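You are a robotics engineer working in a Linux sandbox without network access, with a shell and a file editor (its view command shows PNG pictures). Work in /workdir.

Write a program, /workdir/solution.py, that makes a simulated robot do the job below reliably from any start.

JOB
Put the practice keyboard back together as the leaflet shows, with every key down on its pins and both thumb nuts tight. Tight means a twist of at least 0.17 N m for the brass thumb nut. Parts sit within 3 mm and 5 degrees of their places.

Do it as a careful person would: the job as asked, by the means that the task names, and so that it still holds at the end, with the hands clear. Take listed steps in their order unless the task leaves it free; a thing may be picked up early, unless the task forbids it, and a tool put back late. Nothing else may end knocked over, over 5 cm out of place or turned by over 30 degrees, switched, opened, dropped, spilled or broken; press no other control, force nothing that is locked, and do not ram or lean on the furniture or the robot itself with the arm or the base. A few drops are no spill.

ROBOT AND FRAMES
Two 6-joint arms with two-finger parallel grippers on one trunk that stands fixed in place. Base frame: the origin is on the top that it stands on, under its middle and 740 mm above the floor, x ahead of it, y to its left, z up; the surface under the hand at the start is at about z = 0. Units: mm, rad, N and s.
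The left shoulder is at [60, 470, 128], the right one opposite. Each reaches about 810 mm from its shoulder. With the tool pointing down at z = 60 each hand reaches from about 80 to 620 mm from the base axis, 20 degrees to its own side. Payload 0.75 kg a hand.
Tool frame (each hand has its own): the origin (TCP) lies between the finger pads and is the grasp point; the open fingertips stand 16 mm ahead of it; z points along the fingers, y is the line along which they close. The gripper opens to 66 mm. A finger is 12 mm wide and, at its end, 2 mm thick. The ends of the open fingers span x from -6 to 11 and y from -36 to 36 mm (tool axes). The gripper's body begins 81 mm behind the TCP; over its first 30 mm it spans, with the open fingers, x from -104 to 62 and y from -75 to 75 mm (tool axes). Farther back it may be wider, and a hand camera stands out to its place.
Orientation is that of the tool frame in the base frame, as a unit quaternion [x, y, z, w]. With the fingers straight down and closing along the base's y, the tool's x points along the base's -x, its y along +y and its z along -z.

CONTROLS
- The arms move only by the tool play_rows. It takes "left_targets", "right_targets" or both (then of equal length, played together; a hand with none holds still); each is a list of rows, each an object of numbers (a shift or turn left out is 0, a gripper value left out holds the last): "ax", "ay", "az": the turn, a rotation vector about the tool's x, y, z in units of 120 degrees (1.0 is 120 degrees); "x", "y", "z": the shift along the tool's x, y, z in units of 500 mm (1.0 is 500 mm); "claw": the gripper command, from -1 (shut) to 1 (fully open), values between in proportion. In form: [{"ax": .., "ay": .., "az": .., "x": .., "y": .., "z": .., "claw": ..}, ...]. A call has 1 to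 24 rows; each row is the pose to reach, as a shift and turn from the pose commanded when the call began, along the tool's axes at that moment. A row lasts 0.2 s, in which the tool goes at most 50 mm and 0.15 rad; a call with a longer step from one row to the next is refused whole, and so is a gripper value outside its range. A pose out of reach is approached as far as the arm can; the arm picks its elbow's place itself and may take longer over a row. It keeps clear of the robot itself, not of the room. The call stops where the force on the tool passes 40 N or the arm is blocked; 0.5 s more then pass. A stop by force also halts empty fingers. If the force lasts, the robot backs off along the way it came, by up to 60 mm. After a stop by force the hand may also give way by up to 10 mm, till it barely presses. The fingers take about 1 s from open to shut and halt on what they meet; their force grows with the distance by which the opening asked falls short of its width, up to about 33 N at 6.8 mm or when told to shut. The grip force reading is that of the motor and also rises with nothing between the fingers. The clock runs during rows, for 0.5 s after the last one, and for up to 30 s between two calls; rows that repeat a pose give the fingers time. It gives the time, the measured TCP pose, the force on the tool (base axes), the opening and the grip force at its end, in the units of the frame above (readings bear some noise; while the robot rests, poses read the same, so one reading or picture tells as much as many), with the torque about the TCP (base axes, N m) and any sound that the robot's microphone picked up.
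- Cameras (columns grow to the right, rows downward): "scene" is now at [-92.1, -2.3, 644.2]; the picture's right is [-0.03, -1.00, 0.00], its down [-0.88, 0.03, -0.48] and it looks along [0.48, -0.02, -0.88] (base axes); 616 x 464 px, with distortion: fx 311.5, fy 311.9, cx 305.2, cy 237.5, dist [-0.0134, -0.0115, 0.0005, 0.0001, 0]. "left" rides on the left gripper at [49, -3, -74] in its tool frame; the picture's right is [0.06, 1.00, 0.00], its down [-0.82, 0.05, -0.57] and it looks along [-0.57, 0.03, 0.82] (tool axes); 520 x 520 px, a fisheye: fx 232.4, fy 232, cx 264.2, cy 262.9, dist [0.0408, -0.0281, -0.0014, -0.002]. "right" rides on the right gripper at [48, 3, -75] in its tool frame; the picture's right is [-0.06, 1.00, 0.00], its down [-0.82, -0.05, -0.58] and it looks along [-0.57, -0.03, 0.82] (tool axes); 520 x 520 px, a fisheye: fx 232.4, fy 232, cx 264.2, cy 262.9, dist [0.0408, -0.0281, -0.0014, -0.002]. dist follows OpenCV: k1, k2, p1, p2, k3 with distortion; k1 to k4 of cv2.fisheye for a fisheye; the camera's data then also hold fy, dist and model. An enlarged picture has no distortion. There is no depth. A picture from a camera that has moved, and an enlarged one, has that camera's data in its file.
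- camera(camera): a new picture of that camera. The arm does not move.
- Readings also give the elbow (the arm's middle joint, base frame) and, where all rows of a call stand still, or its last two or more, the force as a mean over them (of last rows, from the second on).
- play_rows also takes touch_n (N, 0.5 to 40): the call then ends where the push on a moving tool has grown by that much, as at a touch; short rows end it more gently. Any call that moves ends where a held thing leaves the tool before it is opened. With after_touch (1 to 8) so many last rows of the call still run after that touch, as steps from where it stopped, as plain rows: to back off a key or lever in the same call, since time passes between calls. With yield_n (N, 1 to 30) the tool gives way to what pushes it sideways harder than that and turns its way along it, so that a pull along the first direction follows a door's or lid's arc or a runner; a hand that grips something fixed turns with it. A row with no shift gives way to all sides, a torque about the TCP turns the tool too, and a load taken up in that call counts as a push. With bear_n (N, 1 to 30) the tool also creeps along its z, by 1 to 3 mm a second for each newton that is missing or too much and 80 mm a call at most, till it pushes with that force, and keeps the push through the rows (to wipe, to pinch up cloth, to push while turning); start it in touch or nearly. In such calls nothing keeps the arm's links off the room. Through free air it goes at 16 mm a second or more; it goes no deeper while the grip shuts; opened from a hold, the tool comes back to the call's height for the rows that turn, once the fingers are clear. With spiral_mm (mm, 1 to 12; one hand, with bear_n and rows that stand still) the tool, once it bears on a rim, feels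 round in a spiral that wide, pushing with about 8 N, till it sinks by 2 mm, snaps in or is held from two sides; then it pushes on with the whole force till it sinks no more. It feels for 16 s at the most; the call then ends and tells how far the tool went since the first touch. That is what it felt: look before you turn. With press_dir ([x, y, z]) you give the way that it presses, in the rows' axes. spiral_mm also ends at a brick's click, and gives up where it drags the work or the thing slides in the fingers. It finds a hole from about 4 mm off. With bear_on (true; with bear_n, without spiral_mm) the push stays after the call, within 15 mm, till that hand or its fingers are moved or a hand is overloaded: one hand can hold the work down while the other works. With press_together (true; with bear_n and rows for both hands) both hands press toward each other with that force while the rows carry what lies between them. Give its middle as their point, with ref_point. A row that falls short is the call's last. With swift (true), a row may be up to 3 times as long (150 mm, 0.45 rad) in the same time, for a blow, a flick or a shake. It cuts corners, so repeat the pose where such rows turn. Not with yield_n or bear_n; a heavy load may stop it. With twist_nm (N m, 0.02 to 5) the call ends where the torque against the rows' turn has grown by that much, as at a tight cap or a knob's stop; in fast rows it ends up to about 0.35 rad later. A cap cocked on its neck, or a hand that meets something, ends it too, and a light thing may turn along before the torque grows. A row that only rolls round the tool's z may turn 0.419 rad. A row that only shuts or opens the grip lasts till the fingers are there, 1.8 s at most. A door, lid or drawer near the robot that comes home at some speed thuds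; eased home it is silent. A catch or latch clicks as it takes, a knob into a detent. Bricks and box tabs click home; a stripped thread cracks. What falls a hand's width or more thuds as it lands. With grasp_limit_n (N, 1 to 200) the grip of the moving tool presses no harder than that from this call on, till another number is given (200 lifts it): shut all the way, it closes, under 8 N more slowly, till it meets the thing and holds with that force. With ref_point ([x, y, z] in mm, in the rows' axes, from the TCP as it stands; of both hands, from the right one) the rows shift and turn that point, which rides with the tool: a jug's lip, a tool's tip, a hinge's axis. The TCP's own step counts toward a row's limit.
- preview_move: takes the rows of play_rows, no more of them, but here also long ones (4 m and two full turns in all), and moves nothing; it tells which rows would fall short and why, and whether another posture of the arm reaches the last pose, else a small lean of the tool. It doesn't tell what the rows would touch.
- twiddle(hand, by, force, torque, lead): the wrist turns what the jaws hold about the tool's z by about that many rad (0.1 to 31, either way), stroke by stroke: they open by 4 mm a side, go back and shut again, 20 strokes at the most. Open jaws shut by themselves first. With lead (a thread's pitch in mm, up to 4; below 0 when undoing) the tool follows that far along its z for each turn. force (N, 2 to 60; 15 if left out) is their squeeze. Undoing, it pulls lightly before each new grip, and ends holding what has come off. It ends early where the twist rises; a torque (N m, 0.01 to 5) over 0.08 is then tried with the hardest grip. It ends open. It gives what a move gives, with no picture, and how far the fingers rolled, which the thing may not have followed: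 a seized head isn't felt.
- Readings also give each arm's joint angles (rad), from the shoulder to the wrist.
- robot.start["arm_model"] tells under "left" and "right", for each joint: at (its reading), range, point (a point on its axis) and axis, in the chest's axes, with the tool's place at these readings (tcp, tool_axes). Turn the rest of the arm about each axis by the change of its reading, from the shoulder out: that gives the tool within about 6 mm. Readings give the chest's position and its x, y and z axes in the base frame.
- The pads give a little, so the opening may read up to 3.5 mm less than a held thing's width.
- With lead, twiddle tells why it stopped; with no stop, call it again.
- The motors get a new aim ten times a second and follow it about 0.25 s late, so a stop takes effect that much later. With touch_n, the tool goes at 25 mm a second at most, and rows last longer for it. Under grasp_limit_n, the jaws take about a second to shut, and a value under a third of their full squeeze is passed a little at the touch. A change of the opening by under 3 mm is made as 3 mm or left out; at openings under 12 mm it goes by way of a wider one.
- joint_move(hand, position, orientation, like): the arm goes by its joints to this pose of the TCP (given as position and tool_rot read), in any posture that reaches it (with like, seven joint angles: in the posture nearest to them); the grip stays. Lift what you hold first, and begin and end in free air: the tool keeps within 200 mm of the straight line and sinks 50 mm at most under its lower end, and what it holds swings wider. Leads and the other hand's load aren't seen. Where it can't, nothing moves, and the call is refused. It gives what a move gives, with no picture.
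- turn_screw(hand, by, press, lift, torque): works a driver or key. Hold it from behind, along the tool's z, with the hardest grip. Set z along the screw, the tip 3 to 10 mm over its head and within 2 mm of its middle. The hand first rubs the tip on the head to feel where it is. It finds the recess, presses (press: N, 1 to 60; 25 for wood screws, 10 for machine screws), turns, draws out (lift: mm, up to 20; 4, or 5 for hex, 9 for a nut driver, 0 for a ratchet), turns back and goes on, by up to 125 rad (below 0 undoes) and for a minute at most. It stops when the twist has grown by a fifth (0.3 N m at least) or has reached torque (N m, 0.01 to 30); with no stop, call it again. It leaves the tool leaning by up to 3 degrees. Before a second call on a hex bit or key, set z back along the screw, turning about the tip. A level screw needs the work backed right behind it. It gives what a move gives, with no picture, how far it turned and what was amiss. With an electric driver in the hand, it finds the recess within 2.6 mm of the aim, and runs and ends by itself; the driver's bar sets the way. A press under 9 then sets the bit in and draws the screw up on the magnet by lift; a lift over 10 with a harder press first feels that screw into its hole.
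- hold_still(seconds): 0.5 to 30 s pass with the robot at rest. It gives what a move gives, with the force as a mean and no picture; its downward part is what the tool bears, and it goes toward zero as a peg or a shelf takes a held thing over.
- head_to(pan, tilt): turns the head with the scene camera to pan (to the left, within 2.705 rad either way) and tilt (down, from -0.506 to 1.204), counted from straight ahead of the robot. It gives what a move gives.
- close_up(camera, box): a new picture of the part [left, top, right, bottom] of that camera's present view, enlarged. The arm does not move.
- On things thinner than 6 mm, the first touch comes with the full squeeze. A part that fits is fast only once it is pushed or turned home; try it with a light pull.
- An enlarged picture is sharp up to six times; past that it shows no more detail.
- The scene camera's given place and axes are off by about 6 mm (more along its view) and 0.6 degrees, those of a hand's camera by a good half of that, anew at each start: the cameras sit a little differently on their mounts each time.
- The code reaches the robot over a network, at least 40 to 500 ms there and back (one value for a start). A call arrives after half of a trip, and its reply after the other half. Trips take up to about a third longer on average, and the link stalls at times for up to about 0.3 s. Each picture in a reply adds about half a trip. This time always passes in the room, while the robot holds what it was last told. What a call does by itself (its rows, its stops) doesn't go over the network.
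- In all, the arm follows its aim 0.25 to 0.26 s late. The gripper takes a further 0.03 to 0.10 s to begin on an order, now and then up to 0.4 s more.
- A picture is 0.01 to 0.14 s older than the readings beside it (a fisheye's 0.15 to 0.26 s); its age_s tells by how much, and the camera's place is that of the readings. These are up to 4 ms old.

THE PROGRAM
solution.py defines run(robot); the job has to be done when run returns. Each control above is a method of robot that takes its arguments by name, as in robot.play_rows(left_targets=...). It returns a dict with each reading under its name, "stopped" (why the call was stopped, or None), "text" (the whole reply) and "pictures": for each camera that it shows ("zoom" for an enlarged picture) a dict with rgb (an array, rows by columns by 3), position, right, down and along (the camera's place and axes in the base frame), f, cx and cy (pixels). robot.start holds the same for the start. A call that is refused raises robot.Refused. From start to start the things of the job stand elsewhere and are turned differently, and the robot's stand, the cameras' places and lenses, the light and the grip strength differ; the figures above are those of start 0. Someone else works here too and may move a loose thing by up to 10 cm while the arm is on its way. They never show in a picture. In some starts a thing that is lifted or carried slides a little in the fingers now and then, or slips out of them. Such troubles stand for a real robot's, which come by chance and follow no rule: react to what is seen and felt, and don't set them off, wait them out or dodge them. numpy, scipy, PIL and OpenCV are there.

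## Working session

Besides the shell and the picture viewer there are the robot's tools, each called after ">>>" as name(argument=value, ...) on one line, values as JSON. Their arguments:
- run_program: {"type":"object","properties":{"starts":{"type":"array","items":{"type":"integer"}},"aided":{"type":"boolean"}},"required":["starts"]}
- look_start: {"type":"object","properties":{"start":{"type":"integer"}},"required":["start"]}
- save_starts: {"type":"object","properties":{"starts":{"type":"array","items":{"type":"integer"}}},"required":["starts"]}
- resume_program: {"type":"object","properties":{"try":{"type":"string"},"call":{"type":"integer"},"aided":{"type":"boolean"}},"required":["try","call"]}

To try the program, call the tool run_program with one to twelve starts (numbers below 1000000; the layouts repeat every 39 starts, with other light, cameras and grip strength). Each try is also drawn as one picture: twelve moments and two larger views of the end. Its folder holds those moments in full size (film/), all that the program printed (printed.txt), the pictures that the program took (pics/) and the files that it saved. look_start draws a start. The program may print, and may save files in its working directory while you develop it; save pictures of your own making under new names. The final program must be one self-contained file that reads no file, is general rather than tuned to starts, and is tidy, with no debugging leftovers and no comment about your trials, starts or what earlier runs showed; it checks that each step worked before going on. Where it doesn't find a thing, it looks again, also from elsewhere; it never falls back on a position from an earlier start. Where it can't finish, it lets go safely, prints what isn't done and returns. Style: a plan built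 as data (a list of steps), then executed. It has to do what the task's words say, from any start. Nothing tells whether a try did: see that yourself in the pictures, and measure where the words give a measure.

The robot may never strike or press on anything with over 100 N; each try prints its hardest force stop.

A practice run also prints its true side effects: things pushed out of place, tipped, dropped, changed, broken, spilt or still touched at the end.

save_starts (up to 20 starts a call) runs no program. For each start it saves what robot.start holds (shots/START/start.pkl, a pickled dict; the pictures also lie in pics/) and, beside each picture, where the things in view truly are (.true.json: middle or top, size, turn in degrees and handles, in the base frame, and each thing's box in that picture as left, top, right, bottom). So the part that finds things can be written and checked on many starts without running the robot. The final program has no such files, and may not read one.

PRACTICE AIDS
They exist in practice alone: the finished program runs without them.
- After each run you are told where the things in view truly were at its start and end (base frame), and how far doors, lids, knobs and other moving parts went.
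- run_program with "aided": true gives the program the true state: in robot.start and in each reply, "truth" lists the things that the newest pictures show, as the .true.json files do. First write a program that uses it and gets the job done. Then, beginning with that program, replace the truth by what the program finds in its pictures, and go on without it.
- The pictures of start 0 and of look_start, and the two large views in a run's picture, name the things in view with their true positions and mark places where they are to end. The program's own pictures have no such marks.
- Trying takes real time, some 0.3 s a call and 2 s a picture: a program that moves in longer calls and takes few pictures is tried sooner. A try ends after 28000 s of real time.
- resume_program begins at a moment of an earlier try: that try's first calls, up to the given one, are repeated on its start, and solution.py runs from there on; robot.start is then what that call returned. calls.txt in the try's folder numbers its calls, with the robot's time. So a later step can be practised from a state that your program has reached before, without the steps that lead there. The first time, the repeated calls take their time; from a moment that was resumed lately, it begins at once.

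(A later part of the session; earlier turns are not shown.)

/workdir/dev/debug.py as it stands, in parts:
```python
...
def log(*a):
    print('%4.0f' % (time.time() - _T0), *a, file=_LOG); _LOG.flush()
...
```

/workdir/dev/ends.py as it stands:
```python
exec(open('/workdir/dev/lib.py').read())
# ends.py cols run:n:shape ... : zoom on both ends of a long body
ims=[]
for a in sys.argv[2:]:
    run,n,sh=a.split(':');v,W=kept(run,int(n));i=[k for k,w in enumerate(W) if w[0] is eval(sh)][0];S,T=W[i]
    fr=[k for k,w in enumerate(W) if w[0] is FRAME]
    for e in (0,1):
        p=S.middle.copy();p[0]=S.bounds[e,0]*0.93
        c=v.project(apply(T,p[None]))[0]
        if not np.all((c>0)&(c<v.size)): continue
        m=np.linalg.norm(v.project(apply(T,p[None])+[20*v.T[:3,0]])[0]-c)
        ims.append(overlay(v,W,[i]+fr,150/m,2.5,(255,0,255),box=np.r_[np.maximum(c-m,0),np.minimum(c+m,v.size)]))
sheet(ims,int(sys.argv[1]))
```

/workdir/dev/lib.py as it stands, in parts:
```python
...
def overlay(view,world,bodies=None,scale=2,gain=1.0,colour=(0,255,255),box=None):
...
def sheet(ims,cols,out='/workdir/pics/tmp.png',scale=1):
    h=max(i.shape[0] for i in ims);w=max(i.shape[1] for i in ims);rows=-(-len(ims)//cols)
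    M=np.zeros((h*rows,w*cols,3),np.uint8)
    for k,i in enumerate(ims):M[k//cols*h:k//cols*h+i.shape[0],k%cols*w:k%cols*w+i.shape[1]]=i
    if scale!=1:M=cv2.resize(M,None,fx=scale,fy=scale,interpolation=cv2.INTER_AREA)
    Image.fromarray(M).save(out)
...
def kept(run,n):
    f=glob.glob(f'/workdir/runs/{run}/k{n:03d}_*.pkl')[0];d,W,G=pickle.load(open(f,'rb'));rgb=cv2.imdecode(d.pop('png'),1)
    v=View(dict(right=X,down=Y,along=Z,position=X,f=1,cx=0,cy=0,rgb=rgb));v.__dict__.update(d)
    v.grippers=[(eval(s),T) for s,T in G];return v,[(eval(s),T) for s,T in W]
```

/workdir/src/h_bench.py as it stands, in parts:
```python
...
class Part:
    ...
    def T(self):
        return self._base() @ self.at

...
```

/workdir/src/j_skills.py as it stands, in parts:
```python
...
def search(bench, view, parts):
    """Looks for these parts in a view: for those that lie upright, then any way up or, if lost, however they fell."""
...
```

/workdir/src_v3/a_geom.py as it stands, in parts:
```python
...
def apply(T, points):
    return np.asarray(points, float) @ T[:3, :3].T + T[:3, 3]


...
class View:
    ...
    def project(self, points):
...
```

View /workdir/pics/tmp.png

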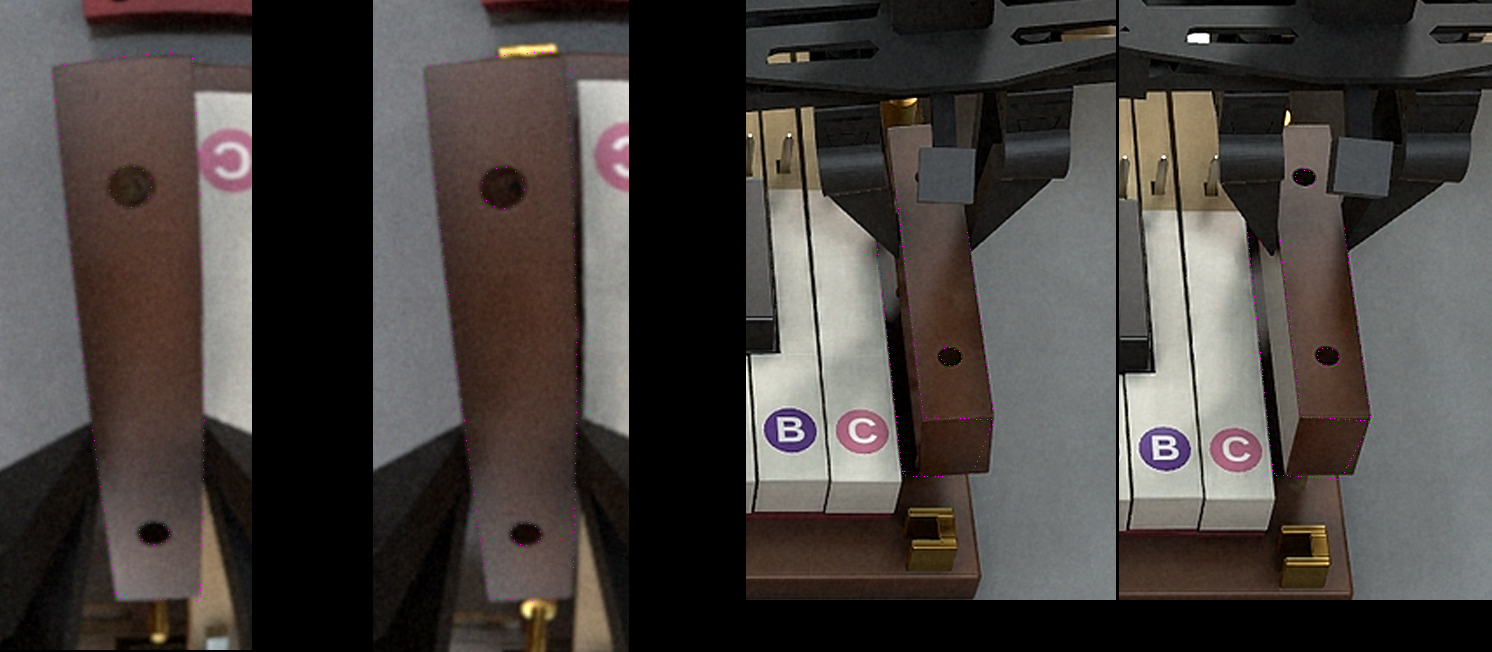

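```bash
cd /workdir && cat src/d_fit.py; cat dev/lib.py
```

```text
# ------------------------------------------------------------ edge fitting

RANDOM = np.random.default_rng(0)
DARK = np.log(70)


class Edges:
    """The edge samples that one view should show of the world's first bodies, with the contrast across each."""

    def __init__(self, view, world, bodies, pitch=5.0, limit=900):
        self.view = view
        eye = view.T[:3, 3]
        found = []
        for index, (shape, T) in enumerate(world[:bodies]):
            points, facing = shape.edge_points(apply(inv(T), eye))
            pixels = view.project(apply(T, points))
            keep = np.flatnonzero(facing & view.shows(pixels, 4))
            cell = (pixels[keep] // pitch).astype(np.int64)
            tag = ((shape.owner[keep] * 16 + shape.edge[keep]) * 512 + cell[:, 0]) * 512 + cell[:, 1]
            keep = keep[np.unique(tag, return_index=True)[1]]
            found.append((np.full(len(keep), index), keep, shape.owner[keep], apply(T, points[keep]),
                          shape.along[keep] @ T[:3, :3].T, shape.sharp[shape.owner[keep]]))
        body, sample, owner, points, along, sharp = (np.concatenate(column) for column in zip(*found))
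        keep = np.sort(RANDOM.permutation(len(body))[:3 * limit])
        body, sample, owner, points, along, sharp = (c[keep] for c in (body, sample, owner, points, along, sharp))
        pixels = view.project(points)
        tangent = unit(view.project(points + 0.2 * along) - pixels)
        normal = tangent[:, ::-1] * [-1, 1]
        sides = view.rays(np.concatenate([pixels - 1.2 * normal, pixels + 1.2 * normal]))
        depth, met, solid, colour = (a.reshape(2, len(body), *a.shape[1:]) for a in trace(world, eye, sides))
        distance = np.linalg.norm(points - eye, axis=1)
        slack = 1.0 + 5 * distance / view.f[0]
        own = (met == body) & (solid == owner)
        contrast = colour[1] - colour[0]
        strength = np.linalg.norm(contrast, axis=1)
        good = own.any(0) & (own | (depth > distance - slack)).all(0) & (depth > distance - 3 * slack).all(0) & (strength > 0.2)
        keep = np.flatnonzero(good)
        keep = np.sort(keep[RANDOM.permutation(len(keep))[:limit]])
        self.body, self.sample, self.points, self.pixels = body[keep], sample[keep], points[keep], pixels[keep]
        sharp = sharp * np.where(colour.max((0, 2)) < DARK, 0.1, 1)
        self.tangent, self.normal, self.sharp = tangent[keep], normal[keep], sharp[keep]
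        self.contrast, self.strength = unit(contrast[keep]), strength[keep]
        self.shiny = np.array([shape is NUT for shape, _ in world[:bodies]])[self.body]
        self.scale = distance[keep] / view.f[0]
        self.slope = np.stack([np.sum((view.project(self.points + 0.1 * axis) - self.pixels) * self.normal, 1) * 10
                               for axis in np.eye(3)], 1)

    def __len__(self):
        return len(self.body)

    def jacobian(self, pivot):
        """Pixels that each sample moves across its edge for a step of its body."""
        return np.hstack([self.slope, np.cross(self.points - pivot, self.slope)])

    def profiles(self, reach):
        """Contrast of the expected kind at each whole pixel across each edge, out to reach.

        Polished brass mirrors what is round it: only its hue is to be counted on, not its brightness.
        """
        if not len(self):
            return np.zeros((0, 2 * reach + 1))
        offsets = np.arange(-reach - 1, reach + 2)
        line = self.pixels[:, None] + offsets[None, :, None] * self.normal[:, None]
        colours = sum(self.view.colours(line + t * self.tangent[:, None]) for t in (-1.3, 0, 1.3)) / 3
        change = colours[:, 2:] - colours[:, :-2]
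        along = np.maximum(np.einsum('nsc,nc->ns', change, self.contrast), 0)
        if self.shiny.any():
            hue = (self.contrast - self.contrast.mean(1, keepdims=True)) * self.strength[:, None]
            tinted = np.einsum('nsc,nc->ns', change, unit(hue)) / (np.linalg.norm(change, axis=2) + 1e-3)
            trust = np.where(np.linalg.norm(hue, axis=1, keepdims=True) > 0.45, np.clip(0.65 + tinted, 0, 1), 0.85)
            along[self.shiny] = (trust * np.linalg.norm(change, axis=2))[self.shiny]
        likeness = along / (np.linalg.norm(change, axis=2) + 1e-3)
        return along * likeness ** 2 * self.view.shows(line[:, 1:-1], 1)

    def support(self, profiles):
        """Profiles as a share, from 0 to 1, of a convincing edge."""
        return (1 - np.exp(-(profiles / (0.05 + 0.1 * self.strength[:, None])) ** 1.5)) * np.where(self.shiny, 0.8, 1)[:, None]

    def match(self, reach):
        """Offset in pixels to the picture's edge at each sample, and how convincing it is."""
        profiles = self.profiles(reach + 1)
        left, mid, right = profiles[:, :-2], profiles[:, 1:-1], profiles[:, 2:]
        offsets = np.arange(-reach, reach + 1)
        merit = np.sqrt(mid) * ((mid >= left) & (mid > right)) / (1 + (offsets / (0.6 * reach)) ** 2)
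        rows, best = np.arange(len(self)), merit.argmax(1)
        a, b, c = left[rows, best], mid[rows, best], right[rows, best]
        fine = np.clip(0.5 * (c - a) / np.maximum(2 * b - a - c, 1e-6), -0.5, 0.5)
        return offsets[best] + fine, self.support(b[:, None])[:, 0] * (merit[rows, best] > 0)


def search_step(edge_sets, pivot, sigma, rounds=6, count=500):
    """The step within the spread sigma that lays most samples on edges, by a shrinking random search."""
    J = np.vstack([e.jacobian(pivot) for e in edge_sets]) * sigma
    reach = int(np.clip(2.5 * np.percentile(np.linalg.norm(J, axis=1), 80), 4, 70))
    support = np.vstack([e.support(e.profiles(reach)) * e.sharp[:, None] for e in edge_sets]).astype(np.float32)
    support[:, [0, -1]] = 0
    base = np.arange(len(J))[:, None] * support.shape[1]
    steps, width = np.zeros((1, 6)), 1.0
    for _ in range(rounds):
        blur = max(0.7, 0.1 * reach * width)
        soft = cv2.GaussianBlur(cv2.dilate(support, np.ones((1, 2 * int(blur / 2) + 1))), (2 * int(2.5 * blur) + 1, 1), blur)
        parents = steps[RANDOM.integers(len(steps), size=count)]
        steps = np.vstack([steps, parents + width * RANDOM.normal(size=(count, 6))])
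        at = np.clip(np.rint(J @ steps.T) + reach, 0, 2 * reach).astype(int)
        merit = soft.ravel()[base + at].mean(0)
        merit *= 1 - 0.006 * np.sum(steps ** 2, 1)
        steps = steps[np.argsort(-merit)[:12]]
        width *= 0.52
    return steps[0] * sigma


Fit = namedtuple('Fit', 'motion score count')


def fit(views, moved, still, sigma, pivot, searches=1, limit=700, reaches=(5, 3, 2, 2)):
    """The motion that lays the edges of the moved bodies, taken as one, on those of the pictures.

    sigma is the spread of that motion about the pivot.  The score is the share of the edges that were found; that of
    a single part is low as well if those edges leave it free to slide or turn some way.
    """
    total = np.zeros(6)

    def edges_now(most):
        placed = [(shape, nudged(T, total, pivot)) for shape, T in moved] + still
        return [e for e in (Edges(view, placed + view.grippers, len(moved), limit=most) for view in views) if len(e)]

    def advanced(step):
        return np.r_[total[:3] + step[:3], turn_vector(turn(step[3:]) @ turn(total[3:]))]

    score, count = 0.0, 0
    for attempt in range(searches):
        sets = edges_now(min(limit, 400 // len(views)))
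        if sets:
            total = advanced(search_step(sets, pivot + total[:3], sigma * 0.4 ** attempt))
    for reach in reaches:
        sets = edges_now(limit)
        if not sets:
            break
        J = np.vstack([e.jacobian(pivot + total[:3]) for e in sets])
        offset, belief = (np.concatenate(c) for c in zip(*(e.match(reach) for e in sets)))
        sharp = np.concatenate([e.sharp for e in sets])
        noise = np.concatenate([np.hypot(0.45, 0.12 / e.scale) for e in sets])
        step = np.zeros(6)
        for tolerance in (0.7 * reach, 0.4 * reach, 0.25 * reach, 0.25 * reach):
            miss = offset - J @ step
            weight = sharp * belief / (1 + (miss / np.maximum(tolerance, noise)) ** 2) ** 2 / noise ** 2 / 6
            information = J.T @ (J * weight[:, None]) + np.diag(sigma ** -2.0)
            step = np.linalg.solve(information, J.T @ (weight * offset) - total / sigma ** 2)
        total = advanced(step)
        miss = offset - J @ step
        found = belief * np.exp(-0.5 * (miss / (2 * noise)) ** 2)
        score = np.sum(sharp * found) / np.sum(sharp)
        if len(moved) == 1 and moved[0][0] not in (FRAME, MAT):
            told, offered = (J.T @ (J * (share * sharp / noise ** 2 / 6)[:, None]) + np.diag(spread(2, 4) ** -2) for share in (found, 1))
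            score = min(score, 0.12 + 2.5 * eigvalsh(told, offered)[0])
        count = len(J)
    return Fit(nudged(np.eye(4), total, pivot), score, count)


def best_fit(views, moved, still, sigma, pivot, enough, tries):
    """The best of up to so many fits, each with a search of its own; ends at a score that is enough."""
    best = Fit(np.eye(4), 0.0, 0)
    for attempt in range(tries):
        result = fit(views, moved, still, sigma * (1 + 0.25 * attempt), pivot, searches=2 + (attempt > 0))
        if result.count >= 12 and result.score > best.score:
            best = result
        if best.score > enough:
            break
    return best


import glob,pickle,json,sys,time
for _f in sorted(glob.glob('/workdir/src/*.py')): exec(compile(open(_f).read(),_f,'exec'))
from PIL import Image
def log(*a):print(*a)
def keep(*a,**k):pass
np.set_printoptions(precision=2,suppress=True,linewidth=200)
def loadpic(path):
    path=path[:-4] if path.endswith('.png') else path
    c=json.load(open(path+'.json'));c['rgb']=np.array(Image.open(path+'.png').convert('RGB'));return c
def overlay(view,world,bodies=None,scale=2,gain=1.0,colour=(0,255,255),box=None):
    im=np.clip(cv2.resize(view.rgb,None,fx=scale,fy=scale,interpolation=cv2.INTER_CUBIC).astype(float)*gain,0,255).astype(np.uint8)
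    bodies=[i for i in range(len(world)) if world[i][0].owner is not None] if bodies is None else bodies
    if len(bodies):
        e=Edges(view,[world[i] for i in bodies]+[w for i,w in enumerate(world) if i not in bodies]+view.grippers,len(bodies),pitch=3,limit=6000)
        for p in e.pixels:
            u,v=np.rint((p+.5)*scale-.5).astype(int);im[v,u]=colour
            if scale>=3: im[v:v+2,u:u+2]=colour
    if box is not None: im=im[int(box[1]*scale):int(box[3]*scale),int(box[0]*scale):int(box[2]*scale)]
    return im
def sheet(ims,cols,out='/workdir/pics/tmp.png',scale=1):
    h=max(i.shape[0] for i in ims);w=max(i.shape[1] for i in ims);rows=-(-len(ims)//cols)
    M=np.zeros((h*rows,w*cols,3),np.uint8)
    for k,i in enumerate(ims):M[k//cols*h:k//cols*h+i.shape[0],k%cols*w:k%cols*w+i.shape[1]]=i
    if scale!=1:M=cv2.resize(M,None,fx=scale,fy=scale,interpolation=cv2.INTER_AREA)
    Image.fromarray(M).save(out)
MAT0=Shape([box((-161,161),(-428,428),(0,8),'mat','wood',sharp=0)])
NAMES={'red-':0,'oran':1,'yell':2,'gree':3,'teal':4,'blue':5,'purp':6,'pink':7}
def truth_world(truth,y0):
    W=[(FRAME,pose((402.7,y0,0))),(MAT0,pose((331,y0,0)))]
    for t in truth:
        n=t['name'][:4]
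        if t['tilt']>0: continue
        sh=WHITE_KEYS[NAMES[n]] if n in NAMES else {'blac':BLACK_KEY,'chee':CHEEK,'fron':SLAT}[n]
        R=turn(Z,t['yaw']+{'chee':90,'fron':0}.get(n,90))
        W.append((sh,pose(np.array(t['centre'])-R@sh.middle,R)))
        W[-1][1][2,3]=t['foot_top_z'][0]
    return W
def darkmask(view):
    g=cv2.GaussianBlur(view.rgb,(0,0),1.5).astype(float);d=((g.max(2)<62)&(g.max(2)-g.min(2)<22)).astype(np.uint8)
    d=cv2.morphologyEx(d,cv2.MORPH_OPEN,np.ones((3,3)))
    n,l=cv2.connectedComponents(d);m=l==l[505,260];m[:215]=0
    return cv2.dilate(m.astype(np.uint8),np.ones((11,11)))>0
def render(view,world,step=1):
    w,h=view.size;uv=np.stack(np.meshgrid(np.arange(0,w,step),np.arange(0,h,step)),-1)
    r=view.rays(uv.reshape(-1,2));c=np.concatenate([trace(world,view.T[:3,3],r[i:i+20000])[3] for i in range(0,len(r),20000)])
    return (np.exp(c)-14).reshape(uv.shape[0],uv.shape[1],3).clip(0,255).astype(np.uint8)
def refine(items,shape,sig_pose,sig_face=1.0,reach=3,cam=False):
    """items: (views, world, body indices sharing one motion[, masks]); returns offsets of the faces of shape"""
    nf=len(shape.solids)*6;H=np.eye(nf)/sig_face**2;g=np.zeros(nf)
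    for views,world,B in items:
        Js=[];Ks=[];os_=[];ws=[]
        for v in views:
            e=Edges(v,world+v.grippers,len(B),pitch=3,limit=3000)
            if not len(e):continue
            off,bel=e.match(reach);K=np.zeros((len(e),nf))
            for i in range(len(e)):
                sh,T=world[e.body[i]]
                if sh is not shape:continue
                s=e.sample[i];o=sh.owner[s];ed=sh.edge[s]
                sl=e.slope[i]@T[:3,:3]
                if ed<12:
                    ax=ed//4;sb,sc=divmod(ed%4,2);fa,fb=2*((ax+1)%3)+sb,2*((ax+2)%3)+sc
                    N=np.linalg.inv(np.array([sh.normals[o,fa],sh.normals[o,fb],sh.along[s]]))
                    K[i,6*o+fa]=sl@N[:,0];K[i,6*o+fb]=sl@N[:,1]
                else:
                    r=unit((apply(inv(T),e.points[i])-sh.centre[o])*[1,1,0]);K[i,6*o]=sl@r;K[i,6*o+1]=sl[0];K[i,6*o+2]=sl[1]
                    if ed<14:K[i,6*o+4+ed-12]=sl[2]*(2*(ed-12)-1)
            Js.append(e.jacobian(world[B[0]][1][:3,3]));Ks.append(K);os_.append(off);ws.append(bel/(1+(off/1.5)**2)/np.hypot(.45,.12/e.scale)**2/6)
        if not Js:continue
        J,K,o,w=np.vstack(Js),np.vstack(Ks),np.concatenate(os_),np.concatenate(ws)
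        A=np.linalg.inv(J.T@(J*w[:,None])+np.diag(sig_pose**-2.));C=K.T@(J*w[:,None])
        H+=K.T@(K*w[:,None])-C@A@C.T;g+=K.T@(w*o)-C@A@(J.T@(w*o))
    x=np.linalg.solve(H,g);sd=np.sqrt(np.diag(np.linalg.inv(H)))
    for i,s in enumerate(shape.solids):
        c=s.corners;lo,hi=c.reshape(8,3).min(0),c.reshape(8,3).max(0);d=x[6*i:6*i+6];u=sd[6*i:6*i+6]
        if s.round:print(i,s.top,'rod x %.2f y %.2f r %.2f z %.2f %.2f'%(shape.centre[i,0]+d[1],shape.centre[i,1]+d[2],shape.radius[i]+d[0],lo[2]-d[4],hi[2]+d[5]),'d',d[[1,2,0,4,5]],'sd',u[[1,2,0,4,5]])
        else:print(i,s.top,np.c_[lo-d[::2],hi+d[1::2]].ravel(),'d',d,'sd',u)
    return x
def mosaic0(tiles,f=900.):
    vs=[View(t) for t in tiles];span=np.array([[(-.5-v.c)/v.f,(v.size-.5-v.c)/v.f] for v in vs]).reshape(-1,2)
    c=-span.min(0)*f;size=tuple((np.ptp(span,axis=0)*f).astype(int));rgb=np.zeros((size[1],size[0],3),np.uint8)
    for v in vs:
        M=np.c_[np.diag(f/v.f),c-v.c*f/v.f]
        cv2.warpAffine(v.rgb,M,size,rgb,cv2.INTER_LINEAR,cv2.BORDER_TRANSPARENT)
    return View(dict(tiles[0],rgb=rgb,f=f,cx=c[0],cy=c[1]))
Y0={0:-70,32:-70,1:80,25:80,28:80,36:80,4:30,11:30,17:30,22:30,30:30,38:30}
def kept(run,n):
    f=glob.glob(f'/workdir/runs/{run}/k{n:03d}_*.pkl')[0];d,W,G=pickle.load(open(f,'rb'));rgb=cv2.imdecode(d.pop('png'),1)
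    v=View(dict(right=X,down=Y,along=Z,position=X,f=1,cx=0,cy=0,rgb=rgb));v.__dict__.update(d)
    v.grippers=[(eval(s),T) for s,T in G];return v,[(eval(s),T) for s,T in W]
```

```bash
cd /workdir && sed -i 's/\[i\]+fr,150\/m,2.5/[i]+fr*("FR" in os.environ),150\/m,1.0/; s/^ims=\[\]/import os;ims=[]/' dev/ends.py && python dev/ends.py 4 032_start128:220:SLAT 032_start131:194:SLAT 032_start135:175:SLAT 032_start141:183:SLAT 032_start135:208:SLAT 032_start135:216:SLAT
```

```text
(no output)
```

View /workdir/pics/tmp.png

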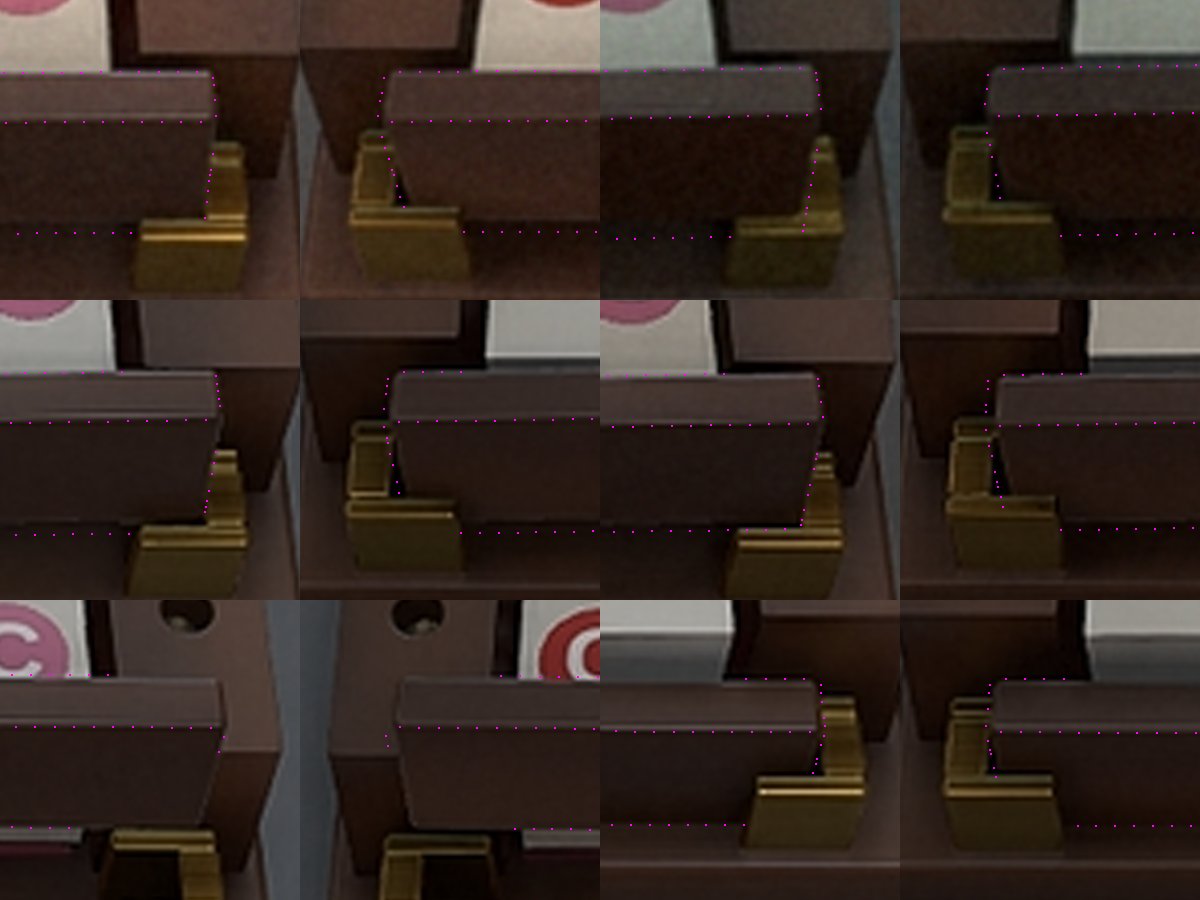

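```bash
cd /workdir && cat > seatstat <<'E'
#!/bin/bash
python - "$@" <<'P'
import sys,re,glob,collections
R=collections.defaultdict(list);S=collections.defaultdict(list);T=collections.Counter();Q=collections.defaultdict(list)
for pat in sys.argv[1:]:
  for f in sorted(glob.glob(f'/workdir/runs/{pat}*/log.txt')):
    kind=None;rocks=0;state=0
    for l in open(f):
        w=l.split()
        if len(w)<2: continue
        if w[1]=='==':
            m=re.search('white|black|cheek|slat|rail|nut',l);kind=m and m[0];rocks=0;state=0
        elif w[1]=='TROUBLE': T[re.sub(r'white key \w+( C)?','white key',l[l.index('Trouble') if 'Trouble' in l else 0:].strip())[:90]]+=1
        elif w[1]=='at' and kind:
            h=float(w[2]);e={'white':37.7,'black':37.7,'cheek':28.7,'slat':16.2,'rail':24.5,'nut':6.7}[kind]
            if state==0 and abs(h-(e-4.5))<0.06: state=1
            elif state==1 and e-3.2<h<e-1.4: rocks+=1
            elif state==1 and h<e-3: state=2;R[kind].append(rocks)
        elif w[1]=='SEATED':
            S[kind].append(float(re.search(r' (\d\.\d\d) \[',l)[1]))
            v=[float(x) for x in l[l.index('[')+1:l.index(']')].split()];Q[kind].append(max(v[2::3]))
for k in S:
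    print(k,'rocks',sorted(collections.Counter(R[k]).items()),'scores',sorted(S[k])[:8],'median',sorted(S[k])[len(S[k])//2],'z',sorted(Q[k])[-4:])
for k,v in T.most_common(): print(v,k)
P
E
chmod +x seatstat; ./seatstat 032 029; grep -c ASTRAY runs/032*/log.txt
```

```text
white rocks [(0, 90), (1, 6)] scores [0.5, 0.51, 0.51, 0.53, 0.59, 0.62, 0.64, 0.68] median 0.84 z [2.51, 2.55, 2.77, 2.89]
black rocks [(0, 55), (1, 4), (2, 1)] scores [0.35, 0.39, 0.4, 0.41, 0.41, 0.41, 0.42, 0.42] median 0.61 z [3.08, 4.21, 8.24, 8.38]
cheek rocks [(0, 20), (1, 4)] scores [0.49, 0.5, 0.61, 0.69, 0.72, 0.72, 0.75, 0.76] median 0.81 z [1.04, 1.21, 1.33, 1.67]
slat rocks [(0, 5)] scores [0.48, 0.57, 0.72, 0.81, 0.86, 0.86, 0.87, 0.88] median 0.87 z [0.93, 1.21, 1.29, 1.89]
rail rocks [(0, 10), (1, 2)] scores [0.67, 0.68, 0.73, 0.73, 0.73, 0.74, 0.77, 0.77] median 0.74 z [0.95, 1.17, 1.24, 1.25]
nut rocks [(0, 15), (2, 1)] scores [0.5, 0.54, 0.55, 0.55, 0.56, 0.57, 0.59, 0.59] median 0.61 z [1.09, 1.12, 1.24, 1.35]
8 Trouble("the front slat didn't find its guides")
6 Trouble('a pose is out of the reach of the left arm')
3 Trouble("the cheek didn't find its guides")
3 Trouble('the frame is not where it was')
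2 Trouble("the red rail didn't find its guides")
2 Trouble('a pose is out of the reach of the right arm')
2 Trouble('the fingers missed the white key')
1 Trouble('the cheek is not made out in the hand')
1 Trouble('the right arm was stopped: stopped in row 9 (right hand): the held thing left the
1 Trouble('the red rail is not seen in the other hand')
1 Trouble('the left arm was stopped: stopped in row 9 (left hand): the held thing left the t
1 Trouble('the left arm was stopped: stopped in row 5 (left hand): the held thing left the t
1 Trouble('the left arm was stopped: stopped in row 7 (left hand): the held thing left the t
1 Trouble('the left arm was stopped: stopped in row 8 (left hand): the held thing left the t
runs/032_start124/log.txt:1
runs/032_start126/log.txt:0
runs/032_start128/log.txt:0
runs/032_start131/log.txt:0
runs/032_start135/log.txt:0
runs/032_start141/log.txt:2
runs/032_start149/log.txt:0
runs/032_start153/log.txt:1
```

```bash
cd /workdir && ./nutlog 032_start124 032_start126 032_start128 032_start131 032_start135 032_start141 032_start149 032_start153 | grep -v "found\|^$\|^ *$\|== seating" | awk '/^  h/{ if ($0 ~ /True|0\.[0-9][0-9] 0\.[0-9][0-9]$/) {sub(/\[[^]]*\] \[[^]]*\]/,""); print; n=0} else {last=$1}; next} {print}' | cut -c1-230
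```

```text
##### 032_start124
  R0.0 R0.0 se[1.55 0.66 36.21] se[-0.37 0.94 11.95] se[0.39 0.25 0.74] se[0.21 0.16 0.95] SE[0.42 -0.08 0.65] 
  R0.0 R0.0 se[0.26 -0.42 35.67] se[-0.18 -0.59 9.84] se[0.41 -0.16 4.78] se[0.71 0.19 4.21] se[-0.78 -1.21 3.81] se[-0.59 -1.66 -1.99] SE[0.11 -0.18 0.95] 
2261 == tightening the left thumb nut t 1670.3 call 936
  h0.85   True 2.03 -0.15 21.8 19.9 [4.6, -3.7, 2.0] 0.27 0.33 0.31
2727 == tightening the right thumb nut t 1834.9 call 1025
  h0.99   - 2.70 0.32 21.8 19.5 [3.5, 1.9, -1.0] 0.28 0.33 0.31
##### 032_start126
  R0.0 R0.0 se[1.53 1.18 35.2 ] se[0.38 1.4 13.85] se[-0.31 -0.65 5.83] se[0.3 0.91 -0.14] se[0.25 1.04 -0.03] SE[0.21 0.93 0.13] 
  R0.0 R0.0 se[-1.92 -2.04 33.29] se[0.52 -0.02 13.5 ] se[0.85 -0.01 3.18] se[0.29 -0.29 0.48] SE[0.14 -0.14 0.64] 
2184 == tightening the left thumb nut t 1558.9 call 931
  h0.78   True 2.62 -0.1 21.4 23.3 [-3.1, 3.3, 0.6] 0.26 0.28 0.30 0.26 0.29
2623 == tightening the right thumb nut t 1704.6 call 1016
  h0.55   True 2.43 -0.26 21.4 22.0 [0.6, 0.1, 0.1] 0.13 0.24 0.30 0.31
##### 032_start128
  R0.0 R0.0 se[-0.38 4.51 34.65] se[-0.72 -0.04 14.21] se[-0.06 0.21 2.26] se[0.36 0.25 0.23] SE[-0.02 -0.01 0.4 ] 
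  R0.0 
  2647 TROUBLE seating the right thumb nut Trouble('the right arm was stopped: stopped in row 9 (right hand): the held thing left th
  R0.0 R0.0 se[-5.24 0.26 36.4 ] se[1.18 0.92 13.62] se[-0.21 -0.02 1.02] se[0.21 0.05 0.82] SE[0.31 0.15 0.54] 
2734 == tightening the left thumb nut t 1822.7 call 1014
  h1.87   True 2.20 -0.22 21.4 25.9 [0.5, 0.0, 0.7] 0.13 0.27 0.32 0.32
3185 == tightening the right thumb nut t 1983.4 call 1103
  h1.49   True 2.09 -0.19 21.4 26.4 [-2.8, -2.8, -0.5] 0.20 0.20 0.27 0.34 0.27
##### 032_start131
  R0.0 R0.0 se[2.49 0.11 37.68] se[1.11 -0.37 14.04] se[0.35 -0.06 0.85] se[0.36 -0.16 0.74] SE[0.24 -0.24 0.75] 
  R0.0 R0.0 se[-2.29 3.64 32.08] se[0.73 0.95 13.79] se[0.63 0.87 1.86] se[0.64 0.33 0.47] SE[0.27 0.19 0.81] 
2872 == tightening the left thumb nut t 1880.9 call 992
  h0.95   - 2.70 0.28 21.6 18.9 [-1.1, 1.7, -4.9] 0.27 0.29 0.26 0.33
3308 == tightening the right thumb nut t 2028.5 call 1078
  h0.78   True 1.96 -0.25 21.6 19.6 [0.1, 0.0, 0.3] 0.32 0.37 0.39
##### 032_start135
  R0.0 R0.0 se[0.63 0.38 36.33] se[0.08 0.36 11.95] se[-0.19 0.07 3.24] se[0.2 -0.07 0.95] SE[0.07 -0.05 0.89] 
  R0.0 R0.0 se[-0.07 -1.74 35.7 ] se[-0.2 0.15 13.17] se[0.07 0.37 1.05] se[0.07 0.25 0.97] SE[-0.11 0.28 1.24] 
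2277 == tightening the left thumb nut t 1814.7 call 838
  h1.25   True 2.10 -0.19 21.4 27.4 [-3.1, 2.2, -1.8] 0.31 0.32 0.37
2859 == tightening the right thumb nut t 2002.7 call 921
  h1.58   True 2.40 -0.23 21.4 26.9 [0.1, 1.0, 1.0] 0.08 0.29 0.34 0.32
##### 032_start141
  R0.0 R0.0 se[2.48 -0.1 37.83] se[-0.51 -0.48 13.09] se[0.62 -0.23 0.84] se[0.65 -0.12 1.43] SE[0.42 -0.26 0.99] 
  R0.0 R0.0 se[1.3 -1.84 39.25] se[-0.91 -1.01 15.71] se[-0.62 -0.22 3.31] se[0.45 -1.01 -2.14] SE[0.36 0.14 0.5 ] 
2206 == tightening the left thumb nut t 1660.2 call 971
  h-0.63   True -2.47 -0.07 21.8 25.6 [-1.9, 1.3, -0.1] 0.21 0.26 0.24 0.33 0.36
2719 == tightening the right thumb nut t 1829.6 call 1068
  h1.21   - 2.70 0.3 22.0 20.6 [-1.0, -1.6, -0.8] 0.26 0.32 0.33
##### 032_start149
  R0.3 R0.0 se[1.71 -0.28 31.88] se[-1.07 -0.95 13.86] se[-0.12 -0.19 0.9 ] se[-0.11 -0.16 1.1 ] SE[-0.29 -0.33 1.06] 
  R0.0 R0.0 se[1.72 2.75 34.82] se[0.14 -0.7 13.39] se[0.18 0.47 5.43] 
  2024 TROUBLE seating the right thumb nut Trouble('a pose is out of the reach of the right arm')
  R0.0 se[1.98 0.86 33.6 ] se[-0.69 0.68 13.27] se[-1.15 -1.4 -1.03] se[-1.29 -1.38 -1.11] SE[0.06 -0.06 1.35] 
2101 == tightening the left thumb nut t 1565.2 call 851
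  h1.57   True 2.45 -0.15 21.2 29.8 [7.1, -8.2, 5.1] 0.09 0.33 0.28 0.34
2662 == tightening the right thumb nut t 1755.5 call 951
  h1.86   True 2.52 -0.19 21.2 31.2 [0.2, -0.3, 0.3] 0.12 0.27 0.30 0.28
##### 032_start153
  R0.0 R0.0 se[1.69 2.3 37.47] se[-0.54 1.66 14.56] se[1.26 -0.61 2.44] se[1.63 -0.32 1.23] SE[0.44 0.19 0.82] 
  R0.6 R0.0 se[0.02 -1.57 37.57] se[0.13 0.4 16.91] se[-0.11 -0.27 3.91] se[0.71 -0.36 0.66] SE[0.51 -0.08 1.09] 
2445 == tightening the left thumb nut t 1862.0 call 892
  h1.82   True 2.48 -0.04 21.6 19.5 [1.3, 1.3, 0.4] 0.22 0.37 0.35
2952 == tightening the right thumb nut t 2022.3 call 974
  h0.73   True -2.54 -0.07 21.6 19.2 [4.0, 6.3, 3.1] 0.30 0.35 0.36
```

```bash
cd /workdir && grep -B3 -A1 ASTRAY runs/032*/log.txt | cut -c1-190 | sed 's/runs.032_//;s/log.txt//'; ./tr 032_start149 2005 2025 'zzz' | cut -c1-160 | tail -12; grep "SEATED black" runs/032*/log.txt runs/029*/log.txt | awk '$8<0.43 || $0 ~ / [3-9]\.[0-9]+ *(\]| -?[0-9.]+ +-?[0-9.]+ +-?[0-9.]+ *\])/' | sed 's/runs.//;s/log.txt//' | cut -c1-150
```

```text
start124/-1514 route left cheek 6.8 [('right', array([-35.,  -0.,  28.]), array([ 0.5, -0. , -0.9]), 0)]
start124/-1514   travel right [285.  89. 125.] via 2 margin 2.0 q [ 1.34  1.03  0.32 -0.55  1.68  1.23]
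start124/-1519   follow right [ -2.  37. -85.  16.  36. -34.]
start124/:1520   ASTRAY right [ -2.  44. -43.   3.  13. -14.]
start124/-1521   frame 0.63 0.47 342 [-0.33 -0.66  0.26  0.18 -0.    0.1 ]
--
start141/- 513 learn right rms 1.20 [  6.87  -2.7    4.95 -55.84 -16.25  18.62] [-6.54 -6.86 -0.89 -0.44 -0.17] [-0.4  -0.15  0.04]
start141/- 513   travel right [ 211. -263.  209.] via 2 margin 7.0 q [ 0.92 -0.92  2.65  0.09  0.38  0.  ]
start141/- 516   follow right [ 18.   3.  -7. -62.   6.  76.]
start141/: 517   ASTRAY right [-12.   0.   0.  52.   1. -65.]
start141/- 518 calib right (0, 60, 0, 330) 0.67 0.66 700 [-0.11  0.53  0.37  0.24 -0.09  0.15]
--
start141/-1472 route left cheek 5.1 [('right', array([-36.,  -0.,  30.]), array([ 0.5, -0. , -0.9]), 0)]
start141/-1472   travel right [298.  77. 125.] via 4 margin 2.0 q [ 1.31  0.97  0.44 -0.46  1.62  1.26]
start141/-1480   follow right [  3. -41.  57.   6. -18.  13.]
start141/:1481   ASTRAY right [  2.   8. -16.  -5.   4.   3.]
start141/-1482   frame 0.66 0.46 294 [-0.11 -0.79  0.76  0.12  0.17  0.36]
--
start153/- 500 learn left rms 1.63 [-17.87  -4.11   4.07  38.77  12.44  37.75] [ 0.31 -6.15  2.69 -0.71 -2.09] [-0.04 -0.04 -0.05]
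start153/- 500   travel left [198. 297. 209.] via 2 margin 7.0 q [ 0.83 -1.18  2.71  0.09  0.56  0.  ]
start153/- 503   follow left [ 33.  -6.  -5. -55.   9.  63.]
start153/: 504   ASTRAY left [ -7.  -1.  -3.  12.   4. -14.]
start153/- 506 calib left (0, 60, 0, 330) 0.55 0.47 685 [-0.6  -0.92  0.92  0.27 -0.35  0.09]
2010 at 10.7 [-0.12 0.35 11.61]
2012 glide right 0 [-0.25 -0.09 -1.46 -0.05 0.06 0.02] [ 0. 1. 3. -0. -3. -0.] F [-4.0, -2.5, -1.1]
2012 at 8.7 [-0.3 -0.15 7.24]
2014 glide right 0 [ 0.27 0.2 3.07 0.04 -0.07 0.03] [ 0. -2. -7. -0. 8. -1.] F [-0.3, 0.0, 8.9]
2014 at 2.2 [0.28 0.19 5.27]
2019 glide right 3 [ 0.1 -0. 1.51 0.22 -0.32 0.04] [ 0. -6. 4. -0. -5. -0.] F [2.7, 2.2, 8.3]
2019 at 3.8 [0.21 0.06 5.29]
2021 frame 0.69 0.48 106 [-0.05 -0.37 -0.08 0.08 -0.01 0.05]
2024 frame 0.63 0.70 525 [ 0.23 1.88 1.27 0.21 -0.32 -0.22]
2024 sight thumb nut 0.52 72 [ 0.02 0. -0.09 0.13 0.04 0. ] [k215] [k216]
2024 seen [0.18 0.47 5.43]
2024 TROUBLE seating the right thumb nut Trouble('a pose is out of the reach of the right arm') 
032_start128/:1339  SEATED black key F sharp 0.60 [-0.74 -0.66  6.59 -0.72 -0.83  8.38]
032_start128/:1433  SEATED black key G sharp 0.66 [0.08 0.27 1.06 0.12 0.75 3.08]
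032_start131/:1263  SEATED black key C sharp 0.80 [-2.11  2.31  0.73 -1.68  2.74  8.24]
032_start153/:1684  SEATED black key A sharp 0.39 [-0.69 -0.83  2.84 -0.67 -0.78  4.21]
```

```bash
cd /workdir && ./sl 032_start128 "F sharp" | cut -c1-200; ./sl 032_start131 "C sharp"| cut -c1-200; ./sl 032_start153 "A sharp" | cut -c1-200
```

```text
1266 == seating the black key F sharp t 819.4 call 439
  route black key F sharp 0.8 [('left', ([-40., 0., 23.]), ([0., 0., -1.]), 0)] [k113][k114][k115]route black key F sharp 0.0 [('left', ([-41., 0., 22.]), ([0., -0., -1.]), 0)] [k116]
  1300 seen [1.6 -1.1 69.3 1.6 -1.5 68.8]  h53/53 h44/43[k117]
  1305 seen [0.4 -0.1 43.4 0.4 0.0 43.]  h39/39 h38/38 h47/47 h45/45 h44/44 h38/39 h31/31[k118]
  1317 seen [0.4 0.8 30.0 0.4 0.8 30.2]  h19/19 h11/11 h3/3 h1/1[k119]
  1333 seen [-1.1 0.3 1.2 -1.1 0.5 0.8] [k120][k121]
  1339 SEATED black key F sharp 0.6 [-0.7 -0.6 6.5 -0.7 -0.8 8.3] [k122][k123]
  1346 SEATED black key F sharp 0.7 [-0.4 -0.2 -1.7 -0.4 -0.6 -1.6] 

1190 == seating the black key C sharp t 700.0 call 379
  route black key C sharp 0.6 [('left', ([-40., 0., 23.]), ([0., 0., -1.]), 0)] [k096][k097][k098]route black key C sharp 0.0 [('left', ([-41., 0., 21.]), ([0., -0., -1.]), 0)] [k099]
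  1227 seen [1.3 -2.3 66.9 1.3 -2.9 66.6]  h51/51 h45/46[k100]
  1231 seen [-0.7 -0.3 44.9 -0.7 -0.2 44.8]  h42/42 h39/39 h30/31[k101]
  1238 seen [-1.2 0.1 30.5 -1.2 0.5 31.1]  h24/24 h17/17 h8/8 h-0/-0[k102]
  1250 seen [-0.0 0.0 0.0 -0.0 0.2 0.8] [k103][k104]
  1263 SEATED black key C sharp 0.3 [-0.4 0.1 -2.3 -0.4 0.3 -0.4] [k105][k106]
  1263 SEATED black key C sharp 0.8 [-2.1 2.3 0.7 -1.6 2.7 8.2] [k107][k108]
  1270 SEATED black key C sharp 0.6 [-0.2 0.3 -0.4 -0.2 0.9 1.1] 

1600 == seating the black key A sharp t 1187.7 call 539
  route black key A sharp 2.2 [('right', ([-40., 0., 25.]), ([0.5, -0. , -0.9]), 0)] [k134][k135][k136]route black key A sharp 0.0 [('right', ([-38., 0., 26.]), ([0.5, 0. , -0.9]), 0)] [k137]
  1642 seen [-2.5 2.1 66.9 -2.5 2.3 67.3]  h49/49 h44/44[k138]
  1648 seen [-1.6 0.1 43.5 -1.6 0.1 44.1]  h41/41 h41/41 h33/33[k139]
  1654 seen [-0.1 -0.4 32.8 -0.1 -0.5 32.7]  h26/26 h20/20 h13/13 h7/7 h1/1 h1/1[k140]
  1674 seen [-0.7 -0.6 3.1 -0.7 0.1 4.1] [k141][k142]
  1684 SEATED black key A sharp 0.3 [-0.6 -0.8 2.8 -0.6 -0.7 4.2] [k143][k144]
  1696 SEATED black key A sharp 0.6 [0.1 -0.2 0.9 0.1 0.7 1.1] 
```

```bash
cd /workdir && cat > dev/crop2.py <<'E'
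exec(open('/workdir/dev/lib.py').read())
# crop2.py cols run:n ... : the neighbourhood of the first body of a kept sight, outlined
ims=[]
for a in sys.argv[2:]:
    run,n,*sc=a.split(':');v,W=kept(run,int(n));i=0
    px=v.project(apply(W[i][1],W[i][0].corners));m=25 if v.model else 50;lo=np.maximum(px.min(0)-m,0);hi=np.minimum(px.max(0)+m,v.size)
    s=float(sc[0]) if sc else min(3,560/(hi-lo).max())
    ims.append(overlay(v,W,[i],s,1.3,(255,0,255),box=np.r_[lo,hi]))
sheet(ims,int(sys.argv[1]))
E
python dev/crop2.py 6 032_start128:120 032_start128:121 032_start131:105 032_start131:106 032_start131:107 032_start131:108
```

```text
(no output)
```

View /workdir/pics/tmp.png

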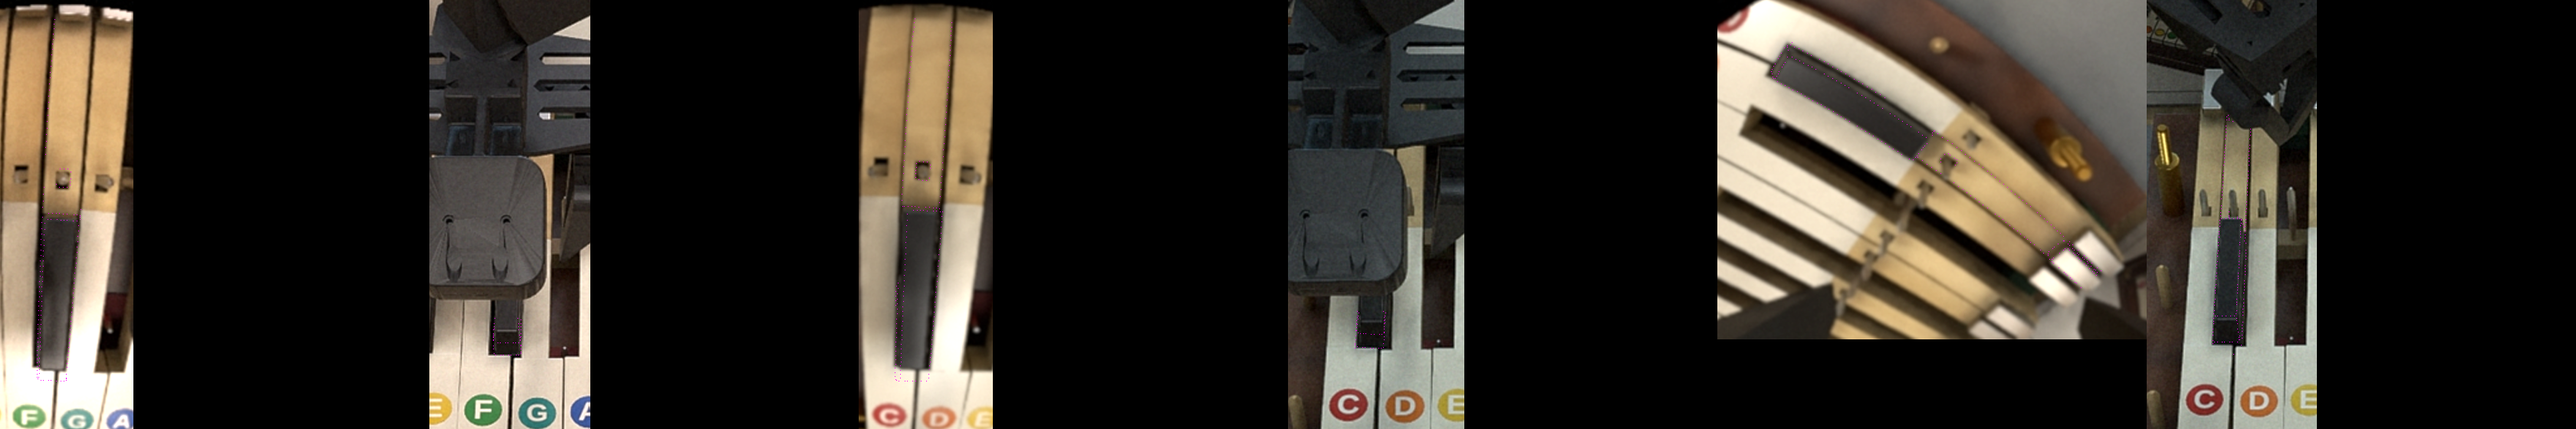

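```bash
cd /workdir && sed -n '/^PAINTS/,/^}/p;/^def trace/,$p' src/b_shape.py; sed -n 1,30p src/b_shape.py | cut -c1-170; grep -n "^def \|^import\|^from" src/a_geom.py | cut -c1-150
```

```text
def trace(world, eye, rays):
    """Distance, body, solid and log colour of what each ray meets in a list of (shape, pose)."""
    depth = np.full(len(rays), np.inf)
    body, solid = np.full(len(rays), -1), np.zeros(len(rays), int)
    colour = np.tile(np.array(PAINT['table'], float), (len(rays), 1))
    for index, (shape, T) in enumerate(world):
        t, which, normal = shape.hit(apply(inv(T), eye), rays @ T[:3, :3])
        won = np.flatnonzero(t < depth)
        depth[won], body[won], solid[won] = t[won], index, which[won]
        light = SIDE_SHADE + (1 - SIDE_SHADE) * np.clip(normal[won] @ T[2, :3], 0, 1)
        colour[won] = shape.paint[which[won], (normal[won, 2] > 0.9).astype(int)] * light[:, None]
    return depth, body, solid, np.log(colour + 14)


# ------------------------------------------------------------ solid models

PAINT = {
    'wood': (201, 180, 137), 'ivory': (232, 229, 219), 'ebony': (49, 48, 49), 'lead': (150, 152, 156),
    'hole': (60, 48, 30), 'pit': (32, 20, 16), 'walnut': (103, 77, 66), 'felt': (135, 56, 58), 'green': (54, 79, 61),
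    'brass': (150, 117, 55), 'steel': (130, 92, 78), 'mat': (110, 110, 110), 'table': (182, 156, 116),
    'crimson': (137, 63, 66), 'dowel': (185, 150, 112), 'robot': (44, 44, 45), 'paper': (190, 188, 184),
    'red': (179, 110, 107), 'orange': (219, 156, 126), 'yellow': (227, 204, 125), 'leaf': (116, 152, 118),
    'teal': (110, 160, 158), 'blue': (110, 127, 176), 'purple': (146, 132, 168), 'pink': (221, 158, 177),
}
SIDE_SHADE = 0.52

Solid = namedtuple('Solid', 'corners round top side sharp')


def box(x, y, z, top, side=None, sharp=1.0, taper=None):
    """A block between the limits x, y and z; taper gives other limits x and y at its upper end.

    sharp weighs its edges in a fit.
    """
    ends = ((x, y), taper or (x, y))
    corners = [[[(sorted(ends[k][0])[i], sorted(ends[k][1])[j], z[k]) for k in (0, 1)] for j in (0, 1)] for i in (0, 1)]
    return Solid(np.array(corners, float), False, top, side or top, sharp)


def rod(x, y, radius, z, top, side=None, sharp=1.0):
    """An upright cylinder."""
    return box((x - radius, x + radius), (y - radius, y + radius), z, top, side, sharp)._replace(round=True)


7:from collections import namedtuple
8:from functools import cache, partial
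9:from itertools import product
10:from operator import itemgetter
12:import cv2
13:import numpy as np
14:from scipy.linalg import eigvalsh
15:from scipy.optimize import least_squares, linprog
16:from scipy.spatial.transform import Rotation
24:def turn(axis, degrees=None):
32:def turn_vector(R):
36:def unit(v):
41:def pose(p=(0, 0, 0), R=None):
49:def inv(T):
53:def apply(T, points):
57:def shifted(T, by):
61:def backed(T, distance):
65:def nudged(T, step, pivot):
71:def step_between(A, B, pivot=None):
78:def apart(A, B):
84:def blend(A, B, share):
88:def heading(v):
92:def spread(mm, degrees):
```

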